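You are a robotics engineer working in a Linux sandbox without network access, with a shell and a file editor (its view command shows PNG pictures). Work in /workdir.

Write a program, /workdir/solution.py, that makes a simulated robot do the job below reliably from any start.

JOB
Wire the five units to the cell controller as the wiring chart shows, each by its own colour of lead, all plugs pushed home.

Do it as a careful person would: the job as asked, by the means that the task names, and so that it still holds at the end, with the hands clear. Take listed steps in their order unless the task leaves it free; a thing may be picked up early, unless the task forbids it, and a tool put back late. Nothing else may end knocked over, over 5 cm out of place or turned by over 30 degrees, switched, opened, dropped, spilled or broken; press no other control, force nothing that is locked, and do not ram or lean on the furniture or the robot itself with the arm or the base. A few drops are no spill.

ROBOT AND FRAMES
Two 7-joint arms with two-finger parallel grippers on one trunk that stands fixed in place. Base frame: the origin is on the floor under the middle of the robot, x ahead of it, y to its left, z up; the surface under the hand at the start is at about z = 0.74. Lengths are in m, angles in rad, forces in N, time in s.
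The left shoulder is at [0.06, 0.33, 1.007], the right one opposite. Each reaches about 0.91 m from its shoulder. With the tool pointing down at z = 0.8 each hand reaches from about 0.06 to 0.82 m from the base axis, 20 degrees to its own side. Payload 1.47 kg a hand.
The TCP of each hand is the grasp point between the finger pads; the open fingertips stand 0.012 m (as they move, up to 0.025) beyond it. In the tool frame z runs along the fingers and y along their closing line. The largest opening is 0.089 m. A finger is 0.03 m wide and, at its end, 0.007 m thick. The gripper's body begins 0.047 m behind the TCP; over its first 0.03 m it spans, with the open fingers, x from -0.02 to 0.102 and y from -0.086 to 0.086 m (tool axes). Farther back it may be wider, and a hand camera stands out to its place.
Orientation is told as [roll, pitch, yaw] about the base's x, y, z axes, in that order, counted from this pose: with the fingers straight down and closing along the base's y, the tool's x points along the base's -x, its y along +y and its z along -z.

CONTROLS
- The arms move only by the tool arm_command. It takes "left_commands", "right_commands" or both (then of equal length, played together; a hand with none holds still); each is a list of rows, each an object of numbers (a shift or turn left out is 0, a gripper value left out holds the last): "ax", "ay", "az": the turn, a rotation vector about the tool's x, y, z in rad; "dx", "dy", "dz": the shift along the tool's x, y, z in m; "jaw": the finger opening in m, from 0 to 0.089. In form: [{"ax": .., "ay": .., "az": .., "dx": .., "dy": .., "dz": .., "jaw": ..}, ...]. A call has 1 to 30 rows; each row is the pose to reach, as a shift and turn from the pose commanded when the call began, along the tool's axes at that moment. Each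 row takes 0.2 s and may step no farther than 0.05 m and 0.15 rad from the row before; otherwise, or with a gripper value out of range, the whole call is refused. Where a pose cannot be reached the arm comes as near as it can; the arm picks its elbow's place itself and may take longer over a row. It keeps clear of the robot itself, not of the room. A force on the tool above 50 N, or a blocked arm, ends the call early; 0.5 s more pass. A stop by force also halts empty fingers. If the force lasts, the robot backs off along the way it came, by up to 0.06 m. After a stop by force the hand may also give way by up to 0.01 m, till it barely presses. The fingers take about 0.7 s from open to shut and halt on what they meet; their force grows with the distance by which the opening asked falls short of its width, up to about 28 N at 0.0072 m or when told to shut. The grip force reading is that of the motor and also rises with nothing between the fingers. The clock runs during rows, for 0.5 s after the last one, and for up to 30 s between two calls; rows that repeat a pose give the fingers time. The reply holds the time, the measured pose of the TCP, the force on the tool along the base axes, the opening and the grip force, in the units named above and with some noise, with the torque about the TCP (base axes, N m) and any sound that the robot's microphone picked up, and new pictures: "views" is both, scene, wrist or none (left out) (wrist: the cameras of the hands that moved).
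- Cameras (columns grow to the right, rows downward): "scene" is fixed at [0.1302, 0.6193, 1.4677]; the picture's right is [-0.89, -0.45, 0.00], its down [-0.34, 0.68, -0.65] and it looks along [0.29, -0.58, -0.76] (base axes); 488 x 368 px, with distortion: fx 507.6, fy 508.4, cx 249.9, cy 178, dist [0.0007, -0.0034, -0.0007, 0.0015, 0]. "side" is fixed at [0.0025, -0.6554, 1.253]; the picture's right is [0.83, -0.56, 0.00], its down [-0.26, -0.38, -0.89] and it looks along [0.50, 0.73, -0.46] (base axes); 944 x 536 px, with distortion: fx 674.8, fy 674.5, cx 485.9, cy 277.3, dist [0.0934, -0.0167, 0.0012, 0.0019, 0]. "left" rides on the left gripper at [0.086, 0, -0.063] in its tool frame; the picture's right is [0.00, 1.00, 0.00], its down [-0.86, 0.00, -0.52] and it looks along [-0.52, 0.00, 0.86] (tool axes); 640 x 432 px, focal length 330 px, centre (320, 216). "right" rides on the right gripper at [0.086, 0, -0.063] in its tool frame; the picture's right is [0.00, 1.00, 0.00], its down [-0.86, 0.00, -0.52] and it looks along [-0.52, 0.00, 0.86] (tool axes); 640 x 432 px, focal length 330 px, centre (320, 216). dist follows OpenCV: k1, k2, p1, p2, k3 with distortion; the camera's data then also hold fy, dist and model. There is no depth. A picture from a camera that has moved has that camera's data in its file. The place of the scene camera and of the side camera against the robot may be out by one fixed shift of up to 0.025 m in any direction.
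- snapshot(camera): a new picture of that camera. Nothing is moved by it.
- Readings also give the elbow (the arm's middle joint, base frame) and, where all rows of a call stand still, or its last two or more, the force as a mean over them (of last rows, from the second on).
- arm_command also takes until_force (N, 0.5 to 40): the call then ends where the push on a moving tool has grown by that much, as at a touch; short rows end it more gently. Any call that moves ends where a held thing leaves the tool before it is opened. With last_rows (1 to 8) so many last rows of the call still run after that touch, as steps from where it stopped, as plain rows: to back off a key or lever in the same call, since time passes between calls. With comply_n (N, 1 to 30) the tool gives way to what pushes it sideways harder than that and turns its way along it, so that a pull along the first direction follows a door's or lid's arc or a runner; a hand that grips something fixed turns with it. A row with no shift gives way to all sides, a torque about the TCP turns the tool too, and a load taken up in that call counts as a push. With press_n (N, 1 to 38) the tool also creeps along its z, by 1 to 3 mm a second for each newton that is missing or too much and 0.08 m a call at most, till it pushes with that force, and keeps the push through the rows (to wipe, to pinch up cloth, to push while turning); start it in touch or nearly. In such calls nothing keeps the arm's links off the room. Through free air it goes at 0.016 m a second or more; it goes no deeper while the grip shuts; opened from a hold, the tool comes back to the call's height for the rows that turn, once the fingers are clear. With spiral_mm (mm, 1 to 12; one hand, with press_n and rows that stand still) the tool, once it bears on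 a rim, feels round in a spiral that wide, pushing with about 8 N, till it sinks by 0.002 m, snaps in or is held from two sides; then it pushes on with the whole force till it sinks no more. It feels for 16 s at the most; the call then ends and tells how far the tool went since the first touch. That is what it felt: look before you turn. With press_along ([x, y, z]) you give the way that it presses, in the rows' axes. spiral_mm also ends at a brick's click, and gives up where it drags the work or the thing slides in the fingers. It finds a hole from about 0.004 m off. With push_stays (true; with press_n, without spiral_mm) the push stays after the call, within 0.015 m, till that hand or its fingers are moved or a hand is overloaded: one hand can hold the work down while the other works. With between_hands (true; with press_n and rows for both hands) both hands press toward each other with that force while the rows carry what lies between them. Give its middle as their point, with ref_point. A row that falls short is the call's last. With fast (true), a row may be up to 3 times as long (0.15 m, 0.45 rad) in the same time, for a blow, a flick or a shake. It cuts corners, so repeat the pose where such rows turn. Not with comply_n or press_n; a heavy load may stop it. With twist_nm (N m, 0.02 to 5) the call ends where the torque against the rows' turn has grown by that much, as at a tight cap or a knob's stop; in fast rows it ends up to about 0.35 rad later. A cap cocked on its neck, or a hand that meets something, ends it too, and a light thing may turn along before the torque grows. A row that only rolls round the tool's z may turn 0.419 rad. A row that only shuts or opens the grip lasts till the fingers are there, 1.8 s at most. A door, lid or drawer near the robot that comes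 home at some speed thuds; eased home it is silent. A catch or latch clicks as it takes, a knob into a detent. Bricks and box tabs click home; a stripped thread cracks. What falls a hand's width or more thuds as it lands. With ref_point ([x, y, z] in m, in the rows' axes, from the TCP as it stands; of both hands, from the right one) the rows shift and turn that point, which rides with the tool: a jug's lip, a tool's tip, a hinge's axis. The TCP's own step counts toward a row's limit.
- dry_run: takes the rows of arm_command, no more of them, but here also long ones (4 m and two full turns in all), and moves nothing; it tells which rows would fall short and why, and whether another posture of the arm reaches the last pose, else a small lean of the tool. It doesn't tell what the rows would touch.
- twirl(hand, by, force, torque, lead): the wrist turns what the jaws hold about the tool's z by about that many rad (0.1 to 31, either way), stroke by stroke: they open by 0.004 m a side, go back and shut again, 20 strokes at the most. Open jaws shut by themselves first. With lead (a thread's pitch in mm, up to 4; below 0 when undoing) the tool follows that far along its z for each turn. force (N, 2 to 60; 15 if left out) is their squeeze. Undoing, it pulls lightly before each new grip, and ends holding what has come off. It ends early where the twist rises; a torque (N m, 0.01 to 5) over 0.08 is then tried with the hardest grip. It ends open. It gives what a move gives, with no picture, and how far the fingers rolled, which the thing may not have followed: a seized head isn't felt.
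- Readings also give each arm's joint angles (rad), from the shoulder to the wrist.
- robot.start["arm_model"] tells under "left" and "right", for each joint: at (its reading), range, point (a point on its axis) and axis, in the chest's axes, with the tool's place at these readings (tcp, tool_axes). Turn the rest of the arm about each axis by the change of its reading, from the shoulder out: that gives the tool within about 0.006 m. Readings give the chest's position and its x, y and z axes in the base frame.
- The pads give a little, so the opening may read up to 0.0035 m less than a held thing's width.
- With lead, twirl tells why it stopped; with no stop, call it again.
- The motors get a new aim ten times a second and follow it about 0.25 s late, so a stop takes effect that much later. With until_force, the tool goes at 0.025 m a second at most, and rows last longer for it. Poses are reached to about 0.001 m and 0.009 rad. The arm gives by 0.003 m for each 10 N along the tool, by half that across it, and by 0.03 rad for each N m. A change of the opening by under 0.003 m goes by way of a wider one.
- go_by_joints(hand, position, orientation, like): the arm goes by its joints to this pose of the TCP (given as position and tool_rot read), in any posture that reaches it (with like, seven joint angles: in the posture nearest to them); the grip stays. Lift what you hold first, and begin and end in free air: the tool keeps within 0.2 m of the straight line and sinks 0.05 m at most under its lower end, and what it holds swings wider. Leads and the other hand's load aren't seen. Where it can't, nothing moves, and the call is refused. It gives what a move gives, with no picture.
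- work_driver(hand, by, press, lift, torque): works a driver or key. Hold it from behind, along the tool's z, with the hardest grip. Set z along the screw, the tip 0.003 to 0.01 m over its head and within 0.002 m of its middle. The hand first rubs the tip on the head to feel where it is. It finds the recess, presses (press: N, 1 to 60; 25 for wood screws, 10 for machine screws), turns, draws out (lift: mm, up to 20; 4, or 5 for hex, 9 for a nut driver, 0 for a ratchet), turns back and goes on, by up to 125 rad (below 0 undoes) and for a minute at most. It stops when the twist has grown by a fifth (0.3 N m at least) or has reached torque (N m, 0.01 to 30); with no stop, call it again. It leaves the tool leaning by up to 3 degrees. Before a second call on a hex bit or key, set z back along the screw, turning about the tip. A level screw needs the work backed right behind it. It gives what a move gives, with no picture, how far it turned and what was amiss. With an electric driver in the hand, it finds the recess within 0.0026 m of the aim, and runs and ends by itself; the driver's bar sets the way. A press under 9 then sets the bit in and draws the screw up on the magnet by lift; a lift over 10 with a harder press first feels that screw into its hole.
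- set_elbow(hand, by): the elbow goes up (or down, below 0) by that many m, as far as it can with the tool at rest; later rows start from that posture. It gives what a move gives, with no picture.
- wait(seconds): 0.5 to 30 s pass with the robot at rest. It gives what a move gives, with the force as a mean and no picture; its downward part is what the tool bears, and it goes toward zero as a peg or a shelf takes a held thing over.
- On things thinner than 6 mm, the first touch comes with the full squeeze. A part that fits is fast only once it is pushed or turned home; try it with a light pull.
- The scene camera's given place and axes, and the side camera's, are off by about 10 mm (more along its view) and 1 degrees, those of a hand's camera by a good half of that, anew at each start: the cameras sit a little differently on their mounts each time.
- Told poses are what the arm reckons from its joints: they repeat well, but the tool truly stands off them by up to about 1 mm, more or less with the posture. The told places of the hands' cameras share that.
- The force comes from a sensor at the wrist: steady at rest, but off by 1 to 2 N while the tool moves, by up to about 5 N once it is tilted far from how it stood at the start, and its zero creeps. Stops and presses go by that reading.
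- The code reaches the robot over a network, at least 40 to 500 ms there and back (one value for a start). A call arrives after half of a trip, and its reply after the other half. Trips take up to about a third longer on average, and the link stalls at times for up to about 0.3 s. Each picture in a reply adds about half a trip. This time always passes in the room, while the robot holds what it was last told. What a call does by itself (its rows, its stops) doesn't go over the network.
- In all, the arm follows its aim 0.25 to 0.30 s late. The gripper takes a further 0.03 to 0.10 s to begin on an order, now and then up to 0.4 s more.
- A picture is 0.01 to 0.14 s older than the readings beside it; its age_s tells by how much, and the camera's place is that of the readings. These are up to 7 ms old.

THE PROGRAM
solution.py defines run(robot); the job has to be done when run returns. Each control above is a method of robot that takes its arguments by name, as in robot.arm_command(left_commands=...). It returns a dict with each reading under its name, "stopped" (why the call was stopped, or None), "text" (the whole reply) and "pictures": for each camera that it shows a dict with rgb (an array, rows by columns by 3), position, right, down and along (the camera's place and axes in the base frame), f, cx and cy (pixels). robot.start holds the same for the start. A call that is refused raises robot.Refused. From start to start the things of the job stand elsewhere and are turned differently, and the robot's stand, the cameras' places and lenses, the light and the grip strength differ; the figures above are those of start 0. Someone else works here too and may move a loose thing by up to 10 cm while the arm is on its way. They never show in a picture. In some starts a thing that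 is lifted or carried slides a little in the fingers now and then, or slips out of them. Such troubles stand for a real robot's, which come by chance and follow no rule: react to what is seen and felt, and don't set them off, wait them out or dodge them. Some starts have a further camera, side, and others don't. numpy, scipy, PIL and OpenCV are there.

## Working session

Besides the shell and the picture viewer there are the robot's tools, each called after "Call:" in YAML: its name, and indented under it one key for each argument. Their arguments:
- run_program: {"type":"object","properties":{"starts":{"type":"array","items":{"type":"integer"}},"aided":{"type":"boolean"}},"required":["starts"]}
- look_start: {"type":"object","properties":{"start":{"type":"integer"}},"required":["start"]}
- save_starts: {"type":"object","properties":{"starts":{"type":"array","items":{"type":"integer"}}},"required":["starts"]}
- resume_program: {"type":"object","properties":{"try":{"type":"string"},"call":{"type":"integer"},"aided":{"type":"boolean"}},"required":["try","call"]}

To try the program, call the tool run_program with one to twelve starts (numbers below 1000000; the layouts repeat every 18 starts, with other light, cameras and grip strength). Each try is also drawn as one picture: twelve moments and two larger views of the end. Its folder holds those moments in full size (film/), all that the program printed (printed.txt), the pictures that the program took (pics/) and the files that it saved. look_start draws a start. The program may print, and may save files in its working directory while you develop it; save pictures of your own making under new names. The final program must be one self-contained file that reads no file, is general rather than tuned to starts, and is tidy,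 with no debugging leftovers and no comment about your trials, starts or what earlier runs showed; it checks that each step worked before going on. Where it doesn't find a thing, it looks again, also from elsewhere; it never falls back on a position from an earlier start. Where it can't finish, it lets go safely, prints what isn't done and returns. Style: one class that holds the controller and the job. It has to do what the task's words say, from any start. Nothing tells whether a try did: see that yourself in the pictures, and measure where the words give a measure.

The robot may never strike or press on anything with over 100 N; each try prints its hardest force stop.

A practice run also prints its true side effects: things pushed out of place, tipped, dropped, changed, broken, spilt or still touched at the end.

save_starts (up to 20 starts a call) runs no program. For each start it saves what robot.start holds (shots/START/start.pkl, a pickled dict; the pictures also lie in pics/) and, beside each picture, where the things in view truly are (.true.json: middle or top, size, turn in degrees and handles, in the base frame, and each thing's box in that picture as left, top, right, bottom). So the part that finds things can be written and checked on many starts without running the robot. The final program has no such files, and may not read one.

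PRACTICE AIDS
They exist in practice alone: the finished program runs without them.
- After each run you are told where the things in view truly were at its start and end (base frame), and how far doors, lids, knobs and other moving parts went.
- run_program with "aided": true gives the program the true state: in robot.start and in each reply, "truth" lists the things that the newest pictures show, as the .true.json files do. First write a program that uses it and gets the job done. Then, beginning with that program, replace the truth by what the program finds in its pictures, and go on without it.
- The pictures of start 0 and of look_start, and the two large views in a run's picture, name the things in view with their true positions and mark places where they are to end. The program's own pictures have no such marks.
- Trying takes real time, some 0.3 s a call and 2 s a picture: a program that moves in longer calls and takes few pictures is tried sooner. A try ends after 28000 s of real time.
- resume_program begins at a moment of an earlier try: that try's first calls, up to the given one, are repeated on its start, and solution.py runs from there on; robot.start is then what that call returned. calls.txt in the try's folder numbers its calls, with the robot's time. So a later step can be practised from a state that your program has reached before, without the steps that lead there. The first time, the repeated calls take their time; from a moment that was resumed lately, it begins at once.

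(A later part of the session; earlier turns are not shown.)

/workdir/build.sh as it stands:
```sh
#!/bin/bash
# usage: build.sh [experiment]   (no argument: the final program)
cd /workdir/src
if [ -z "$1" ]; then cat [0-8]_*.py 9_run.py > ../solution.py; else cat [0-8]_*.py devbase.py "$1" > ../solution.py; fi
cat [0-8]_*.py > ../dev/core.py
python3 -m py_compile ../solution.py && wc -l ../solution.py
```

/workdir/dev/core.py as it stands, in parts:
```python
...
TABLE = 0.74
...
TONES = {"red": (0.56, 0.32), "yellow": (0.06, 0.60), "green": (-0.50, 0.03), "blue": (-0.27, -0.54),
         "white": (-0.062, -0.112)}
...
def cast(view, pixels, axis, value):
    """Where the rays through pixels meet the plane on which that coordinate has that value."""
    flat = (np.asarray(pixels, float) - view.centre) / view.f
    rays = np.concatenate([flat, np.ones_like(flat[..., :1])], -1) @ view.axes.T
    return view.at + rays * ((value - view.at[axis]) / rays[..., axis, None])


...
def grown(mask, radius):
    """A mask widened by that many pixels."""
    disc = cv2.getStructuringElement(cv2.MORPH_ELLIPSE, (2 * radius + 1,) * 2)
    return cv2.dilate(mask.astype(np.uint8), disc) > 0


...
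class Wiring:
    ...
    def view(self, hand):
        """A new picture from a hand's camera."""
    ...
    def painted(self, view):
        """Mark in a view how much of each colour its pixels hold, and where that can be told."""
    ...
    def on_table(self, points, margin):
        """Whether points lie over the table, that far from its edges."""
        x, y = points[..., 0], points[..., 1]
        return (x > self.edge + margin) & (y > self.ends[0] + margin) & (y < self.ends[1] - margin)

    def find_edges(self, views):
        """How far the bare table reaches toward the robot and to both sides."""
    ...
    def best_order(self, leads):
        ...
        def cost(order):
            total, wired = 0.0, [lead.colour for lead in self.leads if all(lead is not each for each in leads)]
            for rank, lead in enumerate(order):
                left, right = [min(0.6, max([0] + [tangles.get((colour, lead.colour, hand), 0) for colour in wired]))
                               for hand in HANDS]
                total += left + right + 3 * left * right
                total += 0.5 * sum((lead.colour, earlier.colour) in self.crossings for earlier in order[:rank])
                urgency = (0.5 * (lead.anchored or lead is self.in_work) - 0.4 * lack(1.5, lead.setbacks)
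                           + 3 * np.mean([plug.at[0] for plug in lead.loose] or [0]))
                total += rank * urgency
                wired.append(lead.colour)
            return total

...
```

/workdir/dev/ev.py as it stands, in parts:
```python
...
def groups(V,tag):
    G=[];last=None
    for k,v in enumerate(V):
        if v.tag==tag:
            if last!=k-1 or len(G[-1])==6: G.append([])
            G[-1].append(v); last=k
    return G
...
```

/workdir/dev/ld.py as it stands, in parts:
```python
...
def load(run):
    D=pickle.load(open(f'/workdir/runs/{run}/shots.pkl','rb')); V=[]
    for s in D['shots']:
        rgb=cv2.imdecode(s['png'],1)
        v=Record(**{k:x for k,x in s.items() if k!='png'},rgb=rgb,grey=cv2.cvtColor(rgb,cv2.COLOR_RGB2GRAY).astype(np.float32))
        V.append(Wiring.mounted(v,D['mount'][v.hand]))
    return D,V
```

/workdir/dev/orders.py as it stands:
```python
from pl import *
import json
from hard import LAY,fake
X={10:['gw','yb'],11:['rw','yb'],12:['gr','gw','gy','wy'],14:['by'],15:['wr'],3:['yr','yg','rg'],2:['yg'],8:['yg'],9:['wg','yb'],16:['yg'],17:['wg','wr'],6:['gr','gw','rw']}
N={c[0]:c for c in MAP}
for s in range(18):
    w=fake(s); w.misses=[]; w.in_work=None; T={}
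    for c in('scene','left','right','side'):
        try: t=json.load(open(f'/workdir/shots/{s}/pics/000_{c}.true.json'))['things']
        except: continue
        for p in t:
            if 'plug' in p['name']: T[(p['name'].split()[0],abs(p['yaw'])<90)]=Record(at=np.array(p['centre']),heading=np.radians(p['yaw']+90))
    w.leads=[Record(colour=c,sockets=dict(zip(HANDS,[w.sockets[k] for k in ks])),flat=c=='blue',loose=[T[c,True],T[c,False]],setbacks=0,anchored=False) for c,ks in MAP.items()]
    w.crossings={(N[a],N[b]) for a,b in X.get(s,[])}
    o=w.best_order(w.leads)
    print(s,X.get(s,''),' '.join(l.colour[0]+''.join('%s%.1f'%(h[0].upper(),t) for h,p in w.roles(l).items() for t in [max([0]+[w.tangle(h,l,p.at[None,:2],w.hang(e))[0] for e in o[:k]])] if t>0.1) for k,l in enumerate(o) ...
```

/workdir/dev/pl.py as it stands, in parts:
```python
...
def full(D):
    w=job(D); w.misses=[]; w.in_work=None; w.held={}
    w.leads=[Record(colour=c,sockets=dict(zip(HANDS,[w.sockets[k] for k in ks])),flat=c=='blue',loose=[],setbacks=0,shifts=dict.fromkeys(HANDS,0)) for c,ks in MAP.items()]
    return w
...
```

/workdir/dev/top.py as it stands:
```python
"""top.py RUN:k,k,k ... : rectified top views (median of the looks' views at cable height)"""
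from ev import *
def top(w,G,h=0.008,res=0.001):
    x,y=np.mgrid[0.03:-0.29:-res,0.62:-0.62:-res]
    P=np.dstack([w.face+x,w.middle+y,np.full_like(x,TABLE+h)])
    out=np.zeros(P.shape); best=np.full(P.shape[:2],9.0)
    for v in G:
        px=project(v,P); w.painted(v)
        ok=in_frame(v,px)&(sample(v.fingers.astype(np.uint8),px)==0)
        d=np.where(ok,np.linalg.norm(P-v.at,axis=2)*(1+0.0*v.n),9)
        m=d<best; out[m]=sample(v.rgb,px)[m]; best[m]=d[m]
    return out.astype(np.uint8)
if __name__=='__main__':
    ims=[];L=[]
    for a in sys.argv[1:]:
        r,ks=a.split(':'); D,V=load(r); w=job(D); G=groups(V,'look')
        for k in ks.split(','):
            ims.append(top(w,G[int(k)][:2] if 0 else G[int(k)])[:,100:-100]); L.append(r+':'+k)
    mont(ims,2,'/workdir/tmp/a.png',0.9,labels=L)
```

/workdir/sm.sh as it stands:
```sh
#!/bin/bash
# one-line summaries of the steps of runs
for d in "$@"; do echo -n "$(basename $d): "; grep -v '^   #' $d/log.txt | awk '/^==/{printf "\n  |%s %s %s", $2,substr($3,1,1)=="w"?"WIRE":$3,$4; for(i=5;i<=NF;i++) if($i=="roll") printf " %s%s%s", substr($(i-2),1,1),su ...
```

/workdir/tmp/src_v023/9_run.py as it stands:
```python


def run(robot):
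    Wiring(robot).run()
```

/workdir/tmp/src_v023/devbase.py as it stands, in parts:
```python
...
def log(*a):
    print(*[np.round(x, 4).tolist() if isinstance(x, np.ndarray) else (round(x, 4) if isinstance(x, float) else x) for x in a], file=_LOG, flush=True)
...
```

View /workdir/tmp/a.png

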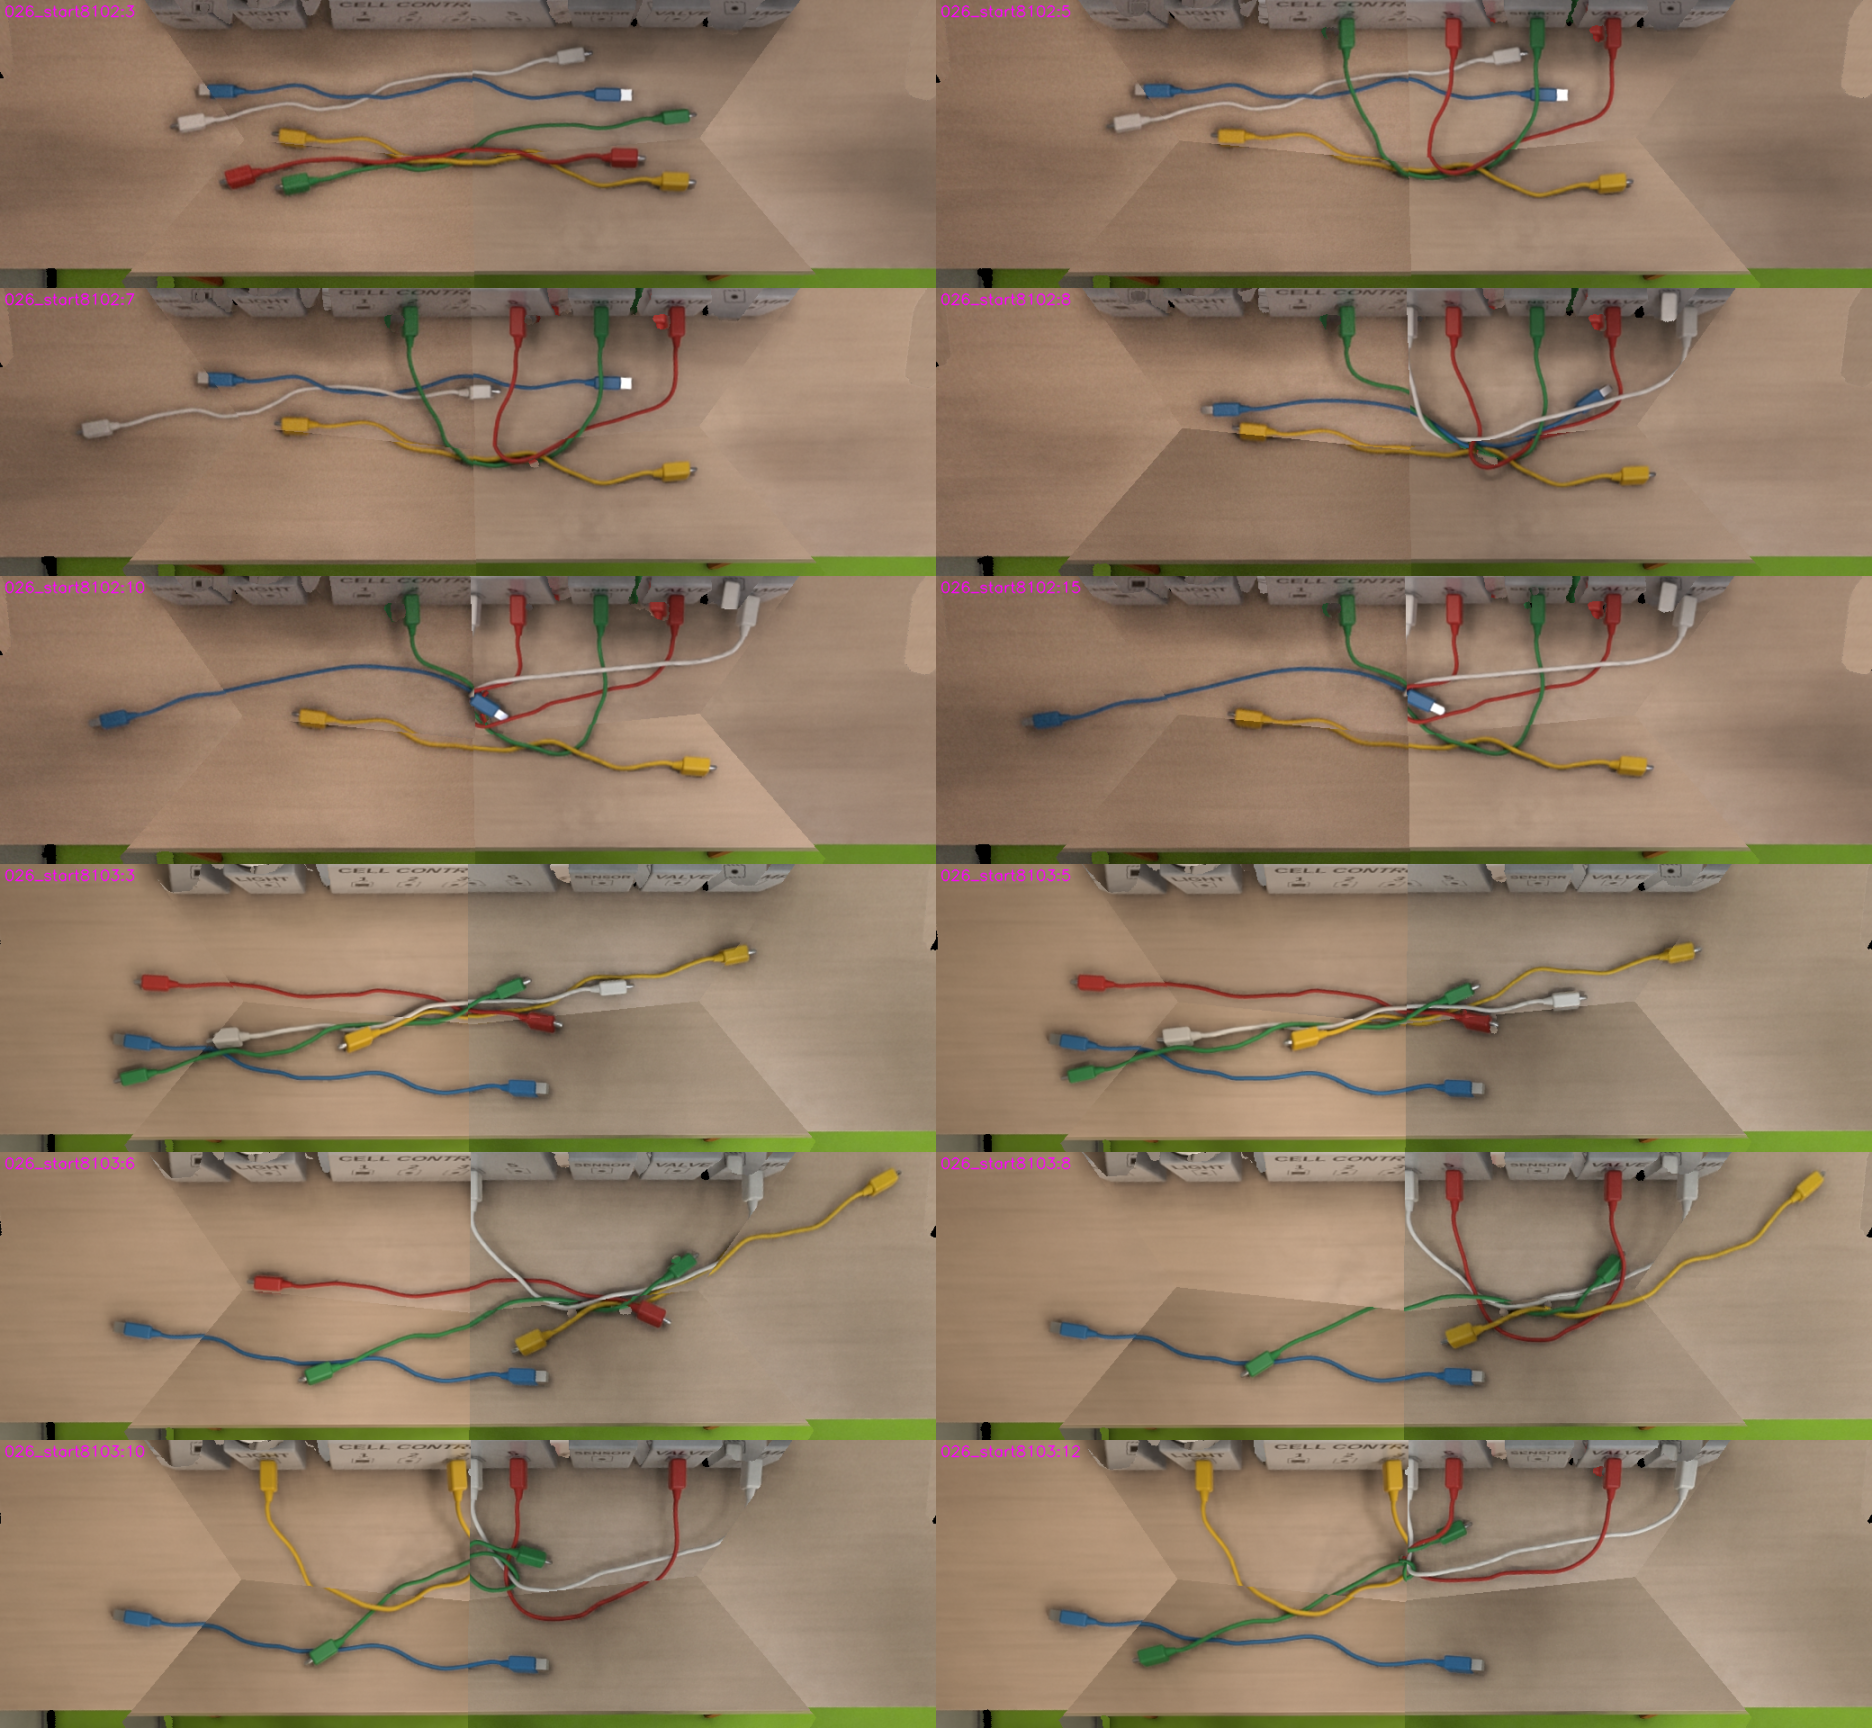

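```bash
cd /workdir; python3 - <<'E'
import glob,re
R={}
for f in sorted(glob.glob('runs/01[5-9]*/log.txt')+glob.glob('runs/02[246]*/log.txt')):
    n=int(re.search(r'start(\d+)',f)[1]); L=[]
    for l in open(f):
        if l.startswith('--'): break
        m=re.search(r"over (\[.*\])",l)
        if m: L.append(','.join(eval(m[1])))
    if L:
        U=[x for i,x in enumerate(L) if i==0 or x!=L[i-1]]
        R.setdefault(n%18,[]).append(f.split('/')[1]+': '+' > '.join(U))
for k in sorted(R):
    print(k); [print('   ',x) for x in R[k]]
E
```

```text
0
    019_start2016:  > rg,ry > 
    022_start52020: 
    026_start8100: 
1
    018_start1999: 
    026_start8101: by
2
    018_start2000: rw,yg > yg >  > yg > 
    026_start8102: rw,yg
3
    018_start2001: rw,ry,yg > bw,yg > yg > yb > 
    026_start8103: rw,ry,yg
4
    019_start2020: 
5
    018_start2003: gr,gw,yb > gw,yb > gb,yb > bw,gw,yb > yb > yb,yw > yb > 
    026_start8105: gr,gw,yb
6
    018_start2004: rg,wg,wr > rg > 
    026_start8106: gw,wr
7
    019_start2023: 
    026_start8107: 
8
    018_start2006: yg,yw > yg > 
    026_start8108: yg,yw
9
    018_start2007: wg,yb > yb > 
    026_start8109: wg,yb
10
    019_start2026: gr,yb > rg,rw,yb > wr,yb > gw,rg,yb > yb > ry,yb > yb > 
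11
    018_start2009: rw,yb > yb > 
12
    019_start2028: gr,gw,gy,wy > gr,gw,gy,rw,wy > gr,gw,rw,wy > wy > yw > 
    022_start52032: gr,gw,gy,wy > gr,gw,gy,rw,wy > gr,gw,gy >  > wy > yw > 
    024_start7014: gr,gw,gy,wy > gr,gw,rw > rw > wy > ry,wy > wy > 
    024_start7032: gr,gw,gy,rw,wy > gr,gw,gy,wy > gr,gw,rw >  > wy > yw > 
    024_start7050: gr,gw,gy,wy > gr,gw,gy > yw > wy > ry,wy > bw,wy > bw > 
    024_start7068: gr,gw,gy,wy > bw,gr,gw,gy,rw,wy > bw,gr,gw,gy >  > bw,wr > 
    026_start8112: gr,gw,gy,wy
13
    018_start2011: wr > 
    026_start8113: 
15
    018_start2013: wr,yg > yg >  > yg > 
16
    018_start2014: yg > 
    019_start2032: rw,yg > yg > 
    022_start52018: yg > 
    026_start8116: yg
17
    018_start2015: bw,rw,wg > bw,wg > 
    022_start3023: rw,wg > wg > bw,wg > wg > bw,wg > wg > 
```

```bash
cd /workdir; cat src/1_vision.py; python3 -c "import mujoco" ; nproc; which gcc g++ cc; python3 -c "import numba"
```

```text
# ----------------------------------------------------------------------- plugs

def ring(x, radius):
    """Points round the x axis."""
    angles = np.arange(8) * np.pi / 4
    return np.c_[np.full(8, x), radius * np.cos(angles), radius * np.sin(angles)]


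@functools.lru_cache(None)
def plug_solids(flat):
    """Corner points of a plug's body and sleeve, and of the room that its pin and cable take up."""
    corners = np.array([(x, y, z) for x in (-1, 1) for y in (-1, 1) for z in (-1, 1)])
    body = np.vstack([corners * (PLUG_HALF - 0.0012 * (1 - axis)) for axis in np.eye(3)])
    sleeve = np.vstack([ring(-0.015, 0.0045), ring(-0.0255, 0.003)])
    pin = corners * ([0.0075, 0.007, 0.005] if flat else [0.006, 0.004, 0.004]) + [0.0215, 0, 0]
    cable = np.vstack([ring(-0.024, 0.0045), ring(-0.045, 0.016)])
    return body, sleeve, pin, cable


def outside(view, solid, pixels):
    """How many pixels these pixels lie outside the outline of a convex solid."""
    outline = project(view, solid)
    outline = outline[cv2.convexHull(outline.astype(np.float32), returnPoints=False)[:, 0]]
    edges = np.roll(outline, -1, 0) - outline
    normals = edges[:, ::-1] * [1, -1] / (np.linalg.norm(edges, axis=1, keepdims=True) + 1e-9)
    return (pixels @ normals.T - (outline * normals).sum(1)).max(1)


def placed_solids(flat, pose):
    """A plug's solids at [x, y, z, roll, pitch, heading]."""
    axes = turn(*pose[3:])
    return [pose[:3] + solid @ axes.T for solid in plug_solids(flat)]


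def plug_patch(view, colour, flat, pose):
    """The pixels of a view that tell about a plug near that pose, and how much of its colour they hold."""
    body, sleeve, pin, cable = placed_solids(flat, pose)
    distance = (pose[:3] - view.at) @ view.axes[:, 2]
    if distance < 0.06 or not in_frame(view, project(view, pose[:3])):
        return None
    margin = 0.004 * view.f / distance + 1
    outline = project(view, np.vstack([body, sleeve]))
    low, high = (outline.min(0) - margin).astype(int), (outline.max(0) + margin).astype(int) + 1
    pixels = np.mgrid[low[0]:high[0], low[1]:high[1]].reshape(2, -1).T
    pixels = pixels[in_frame(view, pixels)]
    from_body = outside(view, body, pixels)
    near = np.minimum(from_body, outside(view, sleeve, pixels)) < margin
    unsure = outside(view, cable, pixels) < 0
    if colour == "white":
        unsure |= outside(view, pin, pixels) < 1
    known = view.known[colour][pixels[:, 1], pixels[:, 0]]
    if known[from_body < 0].mean() < 0.3:
        return None
    pixels = pixels[near & known & ~(unsure & (from_body > -1))]
    return Record(view=view, pixels=pixels, cover=view.cover[colour][pixels[:, 1], pixels[:, 0]],
                  shown=known[from_body < 0].mean())


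def fit_plug(views, colour, flat, guess, spread):
    """Fit a plug's outline to views. The spread tells how far each number of its pose may be off."""
    spread = np.array(spread, float)
    free = spread > 0
    steps = np.zeros(free.sum())

    def pose_at(steps):
        pose = np.array(guess, float)
        pose[free] += steps * spread[free]
        return pose

    def drawn(patch, solids):
        distance = np.minimum(*[outside(patch.view, solid, patch.pixels) for solid in solids[:2]])
        return np.clip(0.5 - distance / 2.5, 0, 1)

    def misfit(steps):
        solids = placed_solids(flat, pose_at(steps))
        return np.concatenate([drawn(patch, solids) - patch.cover for patch in patches] + [steps])

    for _ in range(3):
        patches = list(filter(None, [plug_patch(view, colour, flat, pose_at(steps)) for view in views]))
        if not patches:
            return None
        for _ in range(4):
            errors = misfit(steps)
            slopes = np.array([(misfit(steps + nudge) - errors) / 0.02 for nudge in 0.02 * np.eye(len(steps))])
            steps = steps - np.linalg.solve(slopes @ slopes.T, slopes @ errors)
    pose = pose_at(steps)
    pairs = np.hstack([[drawn(patch, placed_solids(flat, pose)), patch.cover] for patch in patches])
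    return Record(colour=colour, flat=flat, at=pose[:3], pitch=pose[4], heading=pose[5], pose=pose,
                  match=pairs.min(0).sum() / (pairs.max(0).sum() + 1e-9), views=len(patches),
                  shown=max(patch.shown for patch in patches))


def tail_shown(views, plug):
    """How clearly the views show a cable leaving the back of a plug."""
    angles = np.linspace(-0.6, 0.6, 25)
    arcs = [[(-0.02 - r * np.cos(a), r * np.sin(a), -0.002) for a in angles] for r in (0.012, 0.018, 0.024)]
    points = plug.at + np.array(arcs) @ turn(*plug.pose[3:]).T
    marks = []
    for view in views:
        pixels = project(view, points)
        if in_frame(view, pixels).all():
            marks.append(sample(view.cover[plug.colour], pixels).max(1).mean())
    return np.mean(marks) if marks else 0.0


@functools.lru_cache(None)
def plug_filters():
    """Filters that take the mean over a plug's body on the map of the table, with their headings."""
    x, y = np.mgrid[-10:11, -10:11] * CELL
    filters = []
    for heading in np.arange(12) * np.pi / 12:
        along, across = x * np.cos(heading) + y * np.sin(heading), y * np.cos(heading) - x * np.sin(heading)
        inside = np.clip((0.0148 - np.abs(along)) / CELL, 0, 1) * np.clip((0.0073 - np.abs(across)) / CELL, 0, 1)
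        filters.append((heading, (inside / inside.sum()).astype(np.float32)))
    return filters


2which: no gcc in (/usr/local/sbin:/usr/local/bin:/usr/sbin:/usr/bin:/sbin:/bin)
which: no g++ in (/usr/local/sbin:/usr/local/bin:/usr/sbin:/usr/bin:/sbin:/bin)
which: no cc in (/usr/local/sbin:/usr/local/bin:/usr/sbin:/usr/bin:/sbin:/bin)
Traceback (most recent call last):
  File "<string>", line 1, in <module>
    import numba
ModuleNotFoundError: No module named 'numba'
```

```bash
cd /workdir/dev; cat > cr.py <<'E'
from pl import *
import collections,re
def gaps(view, colour, R=7):
    """Which other colours fill the gaps in a lead."""
    count, pieces, stats, _ = cv2.connectedComponentsWithStats((view.cover[colour] > 0.3).astype(np.uint8))
    near = sum(grown(pieces == k, R).astype(int) for k in range(1, count) if stats[k, cv2.CC_STAT_AREA] > 40)
    places, n = ndimage.label(np.zeros(pieces.shape) + near > 1)
    out=[]
    for k in range(1,n+1):
        m=places==k
        if view.fingers[grown(m,3)].any(): continue
        sh={c:view.cover[c][m].mean() for c in TONES if c!=colour}
        c=max(sh,key=sh.get); px=np.argwhere(m).mean(0)[::-1]
        out.append((c,sh[c],cast(view,px,2,TABLE+0.005)))
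    return out
if __name__=='__main__':
  for a in sys.argv[1:]:
    r,ks=(a.split(':')+['0'])[:2]
    D,V=load(r); w=full(D); G=groups(V,'look'); w.find_edges([w.painted(v) for v in G[0]])
    for k in ks.split(','):
        S=collections.defaultdict(list)
        for v in G[int(k)]:
            w.painted(v)
            for c in TONES:
                for o,s,p in gaps(v,c):
                    if s>0.1 and p[0]<w.face and w.on_table(p,0): S[o[0]+c[0]].append('%d'%round((p[1]-w.middle)*100)+'/%d'%(s*10))
        print(r,k,' '.join('%s[%s]'%(k,' '.join(v)) for k,v in sorted(S.items())))
E
python3 cr.py 026_start8101 026_start8102:0,3,4,5,6,7 026_start8103:0,3 026_start8105 026_start8106 026_start8108 026_start8109 026_start8112 026_start8116 026_start8113 018_start2009 018_start2013 018_start2015 019_start2026 022_start3023 018_start2004 2>&1 | cut -c1-330
```

```text
026_start8101 0 
026_start8102 0 yg[10/8 10/9 10/9 9/9 10/9]
026_start8102 3 bw[11/8 11/10 11/8 10/8 10/10 10/9] rg[0/9] ry[-9/6 -6/6 6/8 6/7 -9/6 -6/6 6/8 -9/5 -6/6 8/5 7/6]
026_start8102 4 bw[11/8 11/9 11/8 10/8 10/8 10/9] rb[-9/8 -6/6 -4/8 -9/7 -5/6] rg[-8/9 -7/8 -20/10 -7/10 -9/8 -8/8] rw[-9/9 -5/8 -4/9 -10/7 -5/6] ry[-16/8 -9/7 -15/6 -8/6 -15/5 -8/8 -14/6 -8/6]
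026_start8102 5 bw[11/8 11/9 11/9 11/8] gb[6/5 9/7 -15/5 4/7 -13/6 4/5 -14/4 8/6] gr[-14/9 -13/5 -12/7 -14/7 -12/4] gw[6/7 9/9 4/8 -13/9 5/6] gy[1/5 0/6 1/5] rb[-8/8 -5/7 -3/8 -7/8 -3/5] rg[-5/9 -4/9] rw[-9/9 -5/7 -3/9 -9/8 -4/6] ry[-9/7 -5/7 -3/7 -8/5 -3/8 -8/5 -8/6 -5/6 -4/6 -8/5]
026_start8102 6 bw[15/8 15/9] gb[6/6 8/7 -15/5 4/7 -13/5 4/4 -14/4 7/5] gr[-14/9 -13/5 -12/6 -14/7 -12/5] gw[6/8 9/9 4/8 5/6 8/8] gy[1/5 0/5 1/5] rb[-8/8 -5/7 -3/8 -7/7 -3/5] rg[-5/8 -4/9] ry[-9/7 -5/7 -3/7 -8/5 -3/8 -8/5 -8/7 -5/6 -4/7 -8/5]
026_start8102 7 bw[16/8 16/9] gb[5/6 -15/4 4/7 -13/6 4/4 -14/4] gr[-14/9 -13/5 -12/6 -14/7 -12/5] gw[5/7 8/9 3/8 4/6 6/8] gy[1/5 0/4 1/5] rb[-8/8 -5/7 -3/8 -7/7] rg[-5/9 -4/9] rw[-2/9] ry[-5/6 -3/7 -8/5 -3/8 -8/5 -8/7 -5/6 -4/6] wb[9/7 8/7]
026_start8103 0 ry[-11/6 -11/6 -11/5 -11/6 -12/5] yg[-5/9 -5/10 -5/9 -5/9 -4/10 -5/9]
026_start8103 3 gb[27/7 27/6 28/8] gr[0/7 0/7 1/6] gw[14/9 -1/8 14/8 -1/9 14/10 -1/8] gy[1/5 1/5 2/5 2/5] ry[-3/7 -3/9 -4/9 -5/8] wr[2/8 2/9 2/8] wy[-10/9 -17/3]
026_start8105 0 gr[2/4 2/6 2/4 2/5] yb[-3/9 -4/9]
026_start8106 0 rg[11/4 11/7 11/1] wg[11/3] yg[11/2]
026_start8108 0 yg[1/8 1/9 1/9 1/8]
026_start8109 0 wg[-12/6 -12/9 -12/10 -11/6]
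026_start8112 0 gr[-3/7 7/5 -3/7 8/7 -3/8 -4/6 -4/6] gw[10/7 11/9 10/8] gy[12/4 12/6 11/4] wy[15/10 15/10]
026_start8116 0 yg[-3/10 -3/9 -3/10]
026_start8113 0 
018_start2009 0 yb[22/8 23/8 23/9]
018_start2013 0 
018_start2015 0 rw[-7/8 -7/7 -6/7 -6/6 -6/6] wg[15/7 15/8 15/6 14/6 14/7]
019_start2026 0 gw[-8/2] yb[6/8 6/7 7/9 7/9 7/8]
022_start3023 0 rw[-7/6 -7/7 -7/6 -6/4 -14/1 -6/6] wg[15/9 15/9 15/8 14/9 14/7]
018_start2004 0 rg[11/3 11/7 11/10 11/3 11/7] wg[11/4]
```

```bash
cd /workdir/dev; cat > cr2.py <<'E'
from pl import *
import collections,re
def bridges(upper, lower):
    """Whether one mask joins separate pieces of another."""
    pieces, count = ndimage.label(lower, np.ones((3, 3)))
    long = [k + 1 for k in range(count) if (pieces == k + 1).sum() > 40]
    between = sum((grown(pieces == k, 22).astype(int) for k in long), np.zeros(lower.shape, int)) > 1
    joined = ndimage.label(lower | grown(upper, 2) & between, np.ones((3, 3)))[0]
    return len({joined[pieces == k][0] for k in long}) < len(long)
if __name__=='__main__':
  for a in sys.argv[1:]:
    r,ks=(a.split(':')+['0'])[:2]
    D,V=load(r); w=full(D); G=groups(V,'look'); w.find_edges([w.painted(v) for v in G[0]])
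    for k in ks.split(','):
        S=collections.Counter(); t=time.time()
        for v in G[int(k)]:
            w.painted(v)
            for u,l in itertools.permutations(TONES,2):
                if bridges(v.cover[u]>0.3,v.cover[l]>0.3): S[u[0]+l[0]]+=1
        print(r,k,' '.join('%s%d'%x for x in sorted(S.items())))
E
python3 cr2.py 026_start8101 026_start8102:0,3,4,5,6,7 026_start8103:0,3 026_start8105 026_start8106 026_start8108 026_start8109 026_start8112 026_start8116 026_start8113 018_start2009 018_start2013 018_start2015 019_start2026 022_start3023 018_start2004 024_start7014 024_start7032 2>&1 | cut -c1-330; python3 top.py 026_start8106:0 026_start8108:0 026_start8109:0 018_start2009:0 018_start2013:0 019_start2026:0 018_start2015:0 026_start8105:0
```

```text
026_start8101 0 
026_start8102 0 yg5
026_start8102 3 bw5 rg3 ry6 yg2
026_start8102 4 bw5 rb5 rg5 rw5 ry5 yg3
026_start8102 5 bw4 gb6 gr5 gw5 gy4 rb5 rg2 rw5 ry5 yg1
026_start8102 6 bw3 gb6 gr5 gw5 gy4 rb5 rg2 ry5 yg1
026_start8102 7 bw4 gb6 gr5 gw5 gy4 rb4 rg2 rw1 ry5 wb3 yg1 yr1
026_start8103 0 ry5 yg5
026_start8103 3 gb3 gr3 gw5 gy4 rw1 ry4 wr3 wy5 yw1
026_start8105 0 gr4 yb4 yr2
026_start8106 0 wr3
026_start8108 0 yg4
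026_start8109 0 wg5 yb5
026_start8112 0 gr5 gw5 gy3 wy3
026_start8116 0 yg5
026_start8113 0 
018_start2009 0 rw1 yb3
018_start2013 0 ry1 wr1
018_start2015 0 rw5 wg5
019_start2026 0 gr1 gw1 yb5
022_start3023 0 rw5 wg5
018_start2004 0 gb1 wr1
024_start7014 0 gr4 gw5 gy3 wy2
024_start7032 0 gr5 gw5 gy4 wy4
```

View /workdir/tmp/a.png

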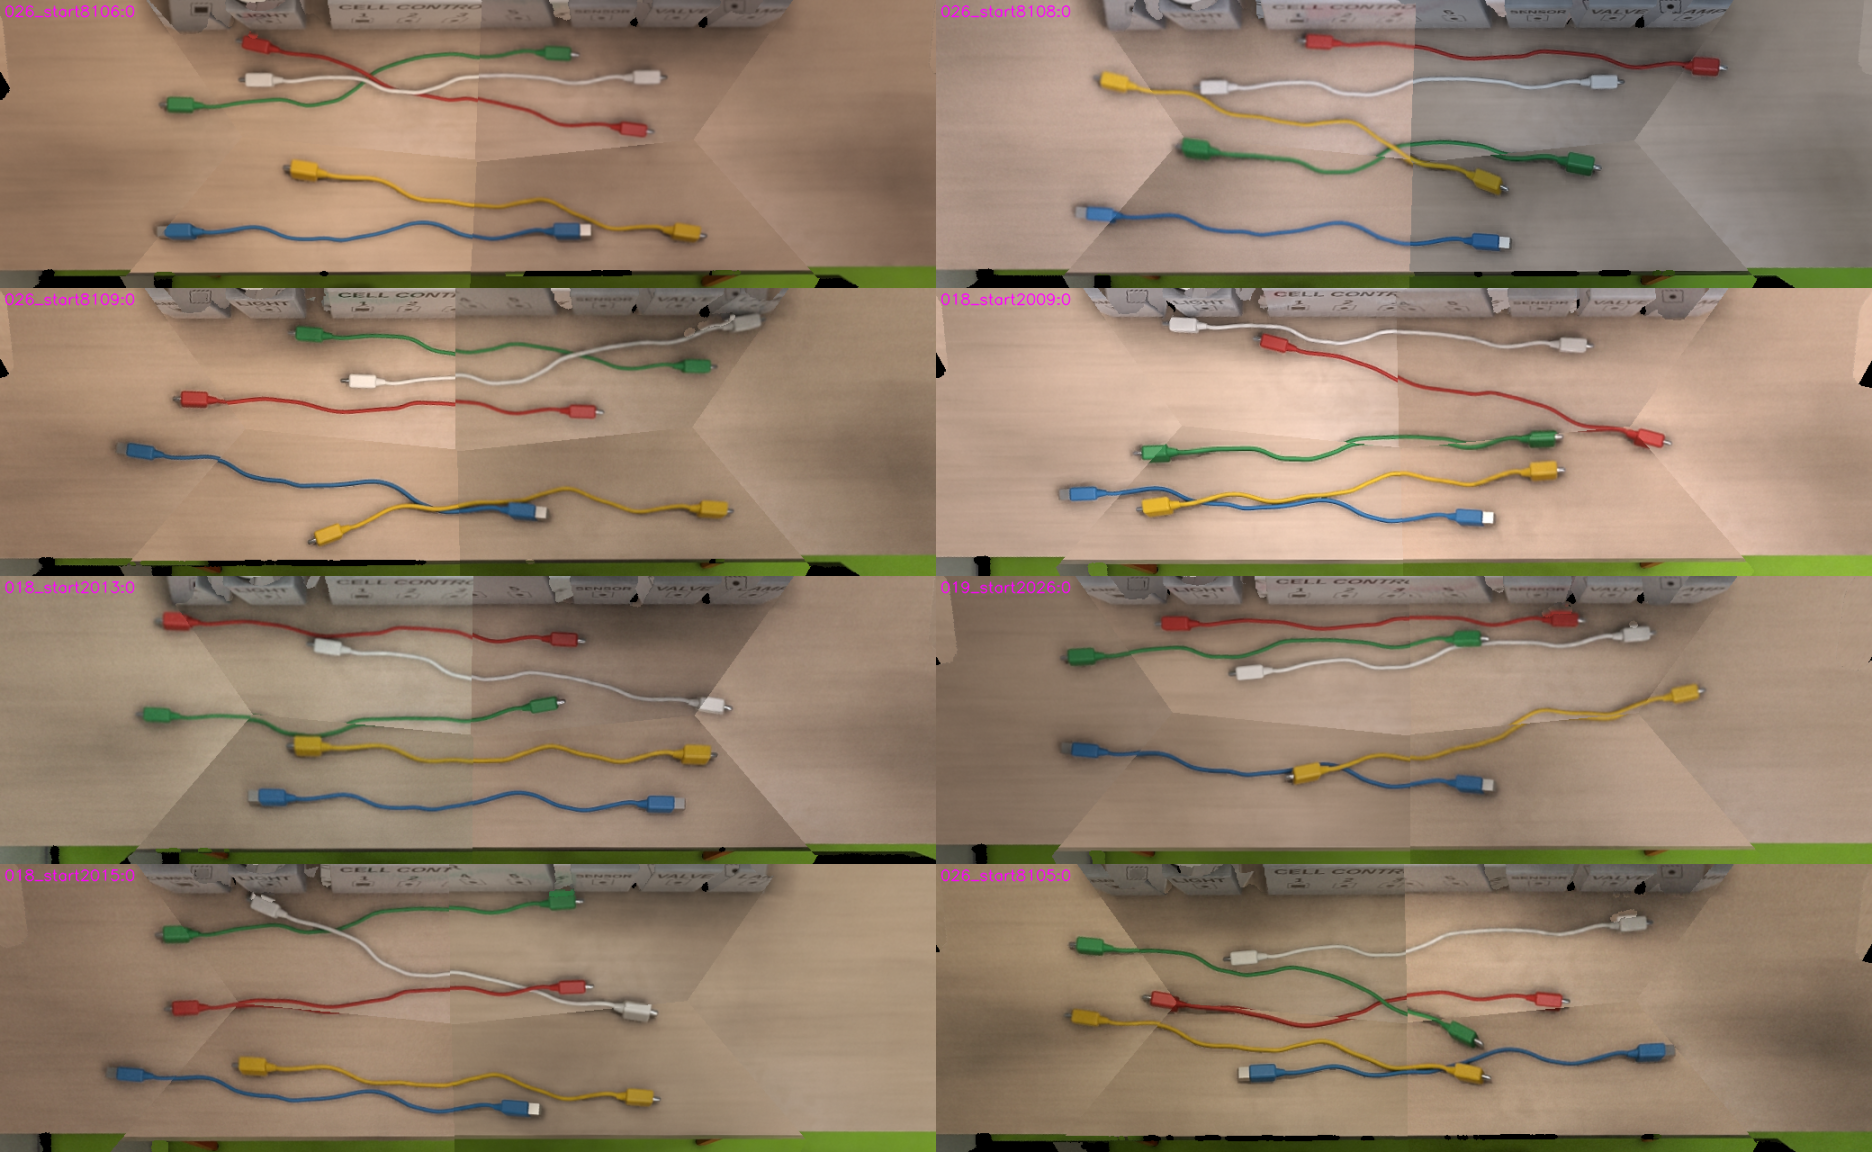

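```bash
cd /workdir/dev; cat > cr3.py <<'E'
from pl import *
import collections,re
def find_gaps(mask):
    """The short gaps between the pieces of a mask, each as a mask."""
    count, pieces, stats, _ = cv2.connectedComponentsWithStats(mask.astype(np.uint8))
    distances = [cv2.distanceTransform((pieces != k).astype(np.uint8), cv2.DIST_L2, 5)
                 for k in range(1, count) if stats[k, cv2.CC_STAT_AREA] > 40]
    ways = (first + second for first, second in itertools.combinations(distances, 2))
    return [(way < way.min() + 1) & ~mask for way in ways if way.min() < 60]
if __name__=='__main__':
  for a in sys.argv[1:]:
    r,ks=(a.split(':')+['0'])[:2]
    D,V=load(r); w=full(D); G=groups(V,'look'); w.find_edges([w.painted(v) for v in G[0]])
    for k in ks.split(','):
        S=collections.Counter(); t=0
        for v in G[int(k)]:
            w.painted(v); t0=time.time()
            for l in TONES:
                gaps=[g for g in find_gaps(v.cover[l]>0.3) if v.bare[g].mean()<0.3 and not v.fingers[g].any()]
                for u in TONES:
                    if u!=l and any(v.cover[u][g].mean()>0.2 for g in gaps): S[u[0]+l[0]]+=1
            t+=time.time()-t0
        print(r,k,'%.1f'%t,' '.join('%s%d'%x for x in sorted(S.items())))
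E
python3 cr3.py 026_start8101 026_start8102:0,3,4,5,6,7 026_start8103:0,3 026_start8105 026_start8106 026_start8108 026_start8109 026_start8112 026_start8116 026_start8113 018_start2009 018_start2013 018_start2015 019_start2026 022_start3023 018_start2004 024_start7014 024_start7032 014_start14 2>&1 | cut -c1-330
python3 - <<'E'
s=open('orders.py').read()
import re
s=re.sub(r'X=\{.*\}\n',"X={2:['yg'],3:['ry','yg'],5:['gr','yb'],6:['wr','wg','rg'],8:['yg'],9:['wg','yb'],10:['gw','yb'],11:['yb'],12:['gr','gw','gy','wy'],14:['by'],16:['yg'],17:['rw','wg']}\n",s)
open('orders.py','w').write(s)
E
python3 orders.py > /tmp/o1; sed -i 's/total += 0.5 \* sum((lead.colour, earlier/total += 2.0 * sum((lead.colour, earlier/' core.py; python3 orders.py > /tmp/o2; paste -d'|' /tmp/o1 /tmp/o2
```

```text
026_start8101 0 0.3 
026_start8102 0 0.3 yg5
026_start8102 3 0.3 bw5 rg4 ry6 yg4
026_start8102 4 0.4 bw5 rb5 rg5 rw5 ry4 yg4
026_start8102 5 0.7 bw5 gb6 gr5 gw5 gy4 rb5 rg4 rw5 ry5 yg1
026_start8102 6 0.4 bw3 gb6 gr5 gw5 gy4 rb5 rg4 ry5
026_start8102 7 0.4 bw4 gb6 gr5 gw5 gy4 rb4 rg3 rw1 ry5 wb5
026_start8103 0 0.3 ry5 yg5
026_start8103 3 0.4 gb3 gr4 gw4 gy4 ry5 wg4 wr4 wy5 yg5 yw2
026_start8105 0 0.5 gr4 yb5
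026_start8106 0 0.4 rg3 wg5 wr3
026_start8108 0 0.3 yg4
026_start8109 0 0.3 wg5 yb5
026_start8112 0 0.5 gr6 gw5 gy3 wy4
026_start8116 0 0.2 yg5
026_start8113 0 0.3 wr2
018_start2009 0 0.2 yb3
018_start2013 0 0.2 ry1 wr2
018_start2015 0 0.5 rw5 wg5
019_start2026 0 0.4 gr1 yb5
022_start3023 0 0.4 rw5 wg5
018_start2004 0 0.3 rg4 wg5 wr3
024_start7014 0 0.5 gr5 gw5 gy3 wy3
024_start7032 0 0.4 gr6 gw5 gy4 wy4
014_start14 0 0.3 by5 ry1 wr1
0  r w gR0.2 yR1.9 b|0  r w gR0.2 yR1.9 b
1  w r gR0.3 y b|1  w r gR0.3 y b
2 ['yg'] r w yR1.9 gR0.4 b|2 ['yg'] r w yR1.9 gR0.4 b
3 ['ry', 'yg'] w r gR0.5 yR3.5 b|3 ['ry', 'yg'] w r yR3.5 gL0.8R0.5 b
4  w r gR0.3 yR1.7 b|4  w r gR0.3 yR1.7 b
5 ['gr', 'yb'] w rR0.2 gR0.1 y bR3.0|5 ['gr', 'yb'] w g rL0.7R0.2 y bR3.0
6 ['wr', 'wg', 'rg'] w rR0.1 g y b|6 ['wr', 'wg', 'rg'] w rR0.1 g y b
7  w rR0.2 gR0.3 y b|7  w rR0.2 gR0.3 y b
8 ['yg'] w rR0.2 gR0.5 yR0.9 b|8 ['yg'] w rR0.2 yR0.4 gL0.7R0.5 b
9 ['wg', 'yb'] w r gR0.2 y b|9 ['wg', 'yb'] w r gR0.2 y b
10 ['gw', 'yb'] r gR0.4 wL0.3 yR3.0 b|10 ['gw', 'yb'] r gR0.4 wL0.3 yR3.0 b
11 ['yb'] w rR0.1 gR0.4 yR1.8 b|11 ['yb'] w rR0.1 gR0.4 yR1.8 b
12 ['gr', 'gw', 'gy', 'wy'] g wL0.4 y rL0.9R0.2 b|12 ['gr', 'gw', 'gy', 'wy'] g wL0.4 y rL0.9R0.2 b
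13  r w gR0.3 yR1.9 b|13  r w gR0.3 yR1.9 b
14 ['by'] r w gR0.4 b yR1.6|14 ['by'] r w gR0.4 b yR1.6
15  r w gR0.4 yR2.0 b|15  r w gR0.4 yR2.0 b
16 ['yg'] w r gR0.2 yR1.8 b|16 ['yg'] w r yR1.8 gL0.7R0.2 b
17 ['rw', 'wg'] r wR0.2 g y b|17 ['rw', 'wg'] r wR0.2 g y b
```

```bash
cd /workdir; ./build.sh >/dev/null; ./sm.sh runs/018* runs/022* | sed -E 's/\|t[0-9]+ //g; s/ ok ok//g; s/ ls-?[0-9]+ rs-?[0-9]+//g; s/shift /s./g' | cut -c1-330; cd dev; python3 top.py 022_start52018:2,3,4,5,6,7,8,9
```

```text
018_start1999:   s.white re0  WIRE white  s.red ls0  WIRE red  s.green ls0  WIRE green  s.yellow ls0  WIRE yellow  WIRE blue  end 
018_start2000:   WIRE red  s.white ls0  WIRE white  s.yellow ls0  WIRE yellow  s.green ls0  WIRE green  WIRE blue  end 
018_start2001:   WIRE red  WIRE white  s.green ls0  s.green ls0  WIRE green  s.yellow ls0  s.yellow ls0  s.yellow ls0  WIRE yellow  WIRE blue  end 
018_start2003:   WIRE red  s.green ls0  s.green ls0  WIRE green  s.white ls0  WIRE white  WIRE yellow  WIRE blue  end 
018_start2004:   WIRE white  s.red le-0  WIRE red  s.green ls0  WIRE green  WIRE yellow  s.blue rs0  WIRE blue  end 
018_start2006:   WIRE white  s.red le-0  WIRE red  s.green ls0  s.green ls0  WIRE green  s.yellow ls0  s.yellow ls0  WIRE yellow  WIRE blue  end 
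018_start2007:   WIRE red  s.white re0 TAKEFAIL-right(0.0403)  s.white ls0  s.white ls0  WIRE white TAKEFAIL-right(0.0221)  s.white re0  WIRE white  s.green le-0  WIRE green  WIRE yellow  WIRE blue  end 
018_start2009:   s.red le-0  WIRE red  s.white le-0  s.white re0  WIRE white  s.green ls0  WIRE green  WIRE yellow  WIRE blue  end 
018_start2011:   s.red le-0  WIRE red  s.white re0  WIRE white  s.green ls0  WIRE green  s.yellow rs0  WIRE yellow  s.blue rs0  WIRE blue  end 
018_start2013:   s.white le-0  WIRE white  s.red le-0  s.red re0  WIRE red  s.green ls0  WIRE green  WIRE yellow  WIRE blue  end 
018_start2014:   s.white re0  WIRE white  WIRE green  WIRE yellow  s.red rs0  s.red rs0  s.red rs0  s.red rs0  s.red rs0  s.red rs0  s.blue rs0  WIRE blue  s.red rs0  s.red rs0 TAKEFAIL-right(0.0)  s.red rs0  s.red rs0  s.red rs0  s.red rs0  s.red rs0  s.red rs0  s.red rs0  s.red rs0  s.red rs0  s.red rs0  s.red rs0  s.red rs0  
018_start2015:   WIRE red  s.white le-0  WIRE white  s.green le-0 TAKEFAIL-left(0.04)  s.green ls-13  WIRE green  WIRE yellow  WIRE blue  end 
022_start3023:   WIRE red  s.white le-0 TAKEFAIL-left(0.04)  s.white le-0 TAKEFAIL-left(0.0396)  s.white rs0 TAKEFAIL-right(0.0216)  s.white re0  WIRE white  s.green le-0  WIRE green  WIRE yellow  WIRE blue  end 
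022_start52018:   s.white re0  WIRE white  WIRE red  s.green ls0  WIRE green  s.yellow rs0  s.yellow rs0  s.yellow rs0  s.yellow re-0 BLOCKED  s.yellow ls0  WIRE yellow  s.blue rs0  WIRE blue  end 
022_start52020:   WIRE red  s.white re0  WIRE white  s.green ls0  WIRE green  s.yellow ls0  WIRE yellow  s.blue rs0  WIRE blue  end 
022_start52032:   s.green rs0  s.green le-0  WIRE green  s.white re0  s.white le-0  WIRE white  s.yellow ls0  WIRE yellow  s.red ls0  s.red le-0  s.red ls0  s.red rs0  WIRE red  s.blue rs0  WIRE blue  end 
```

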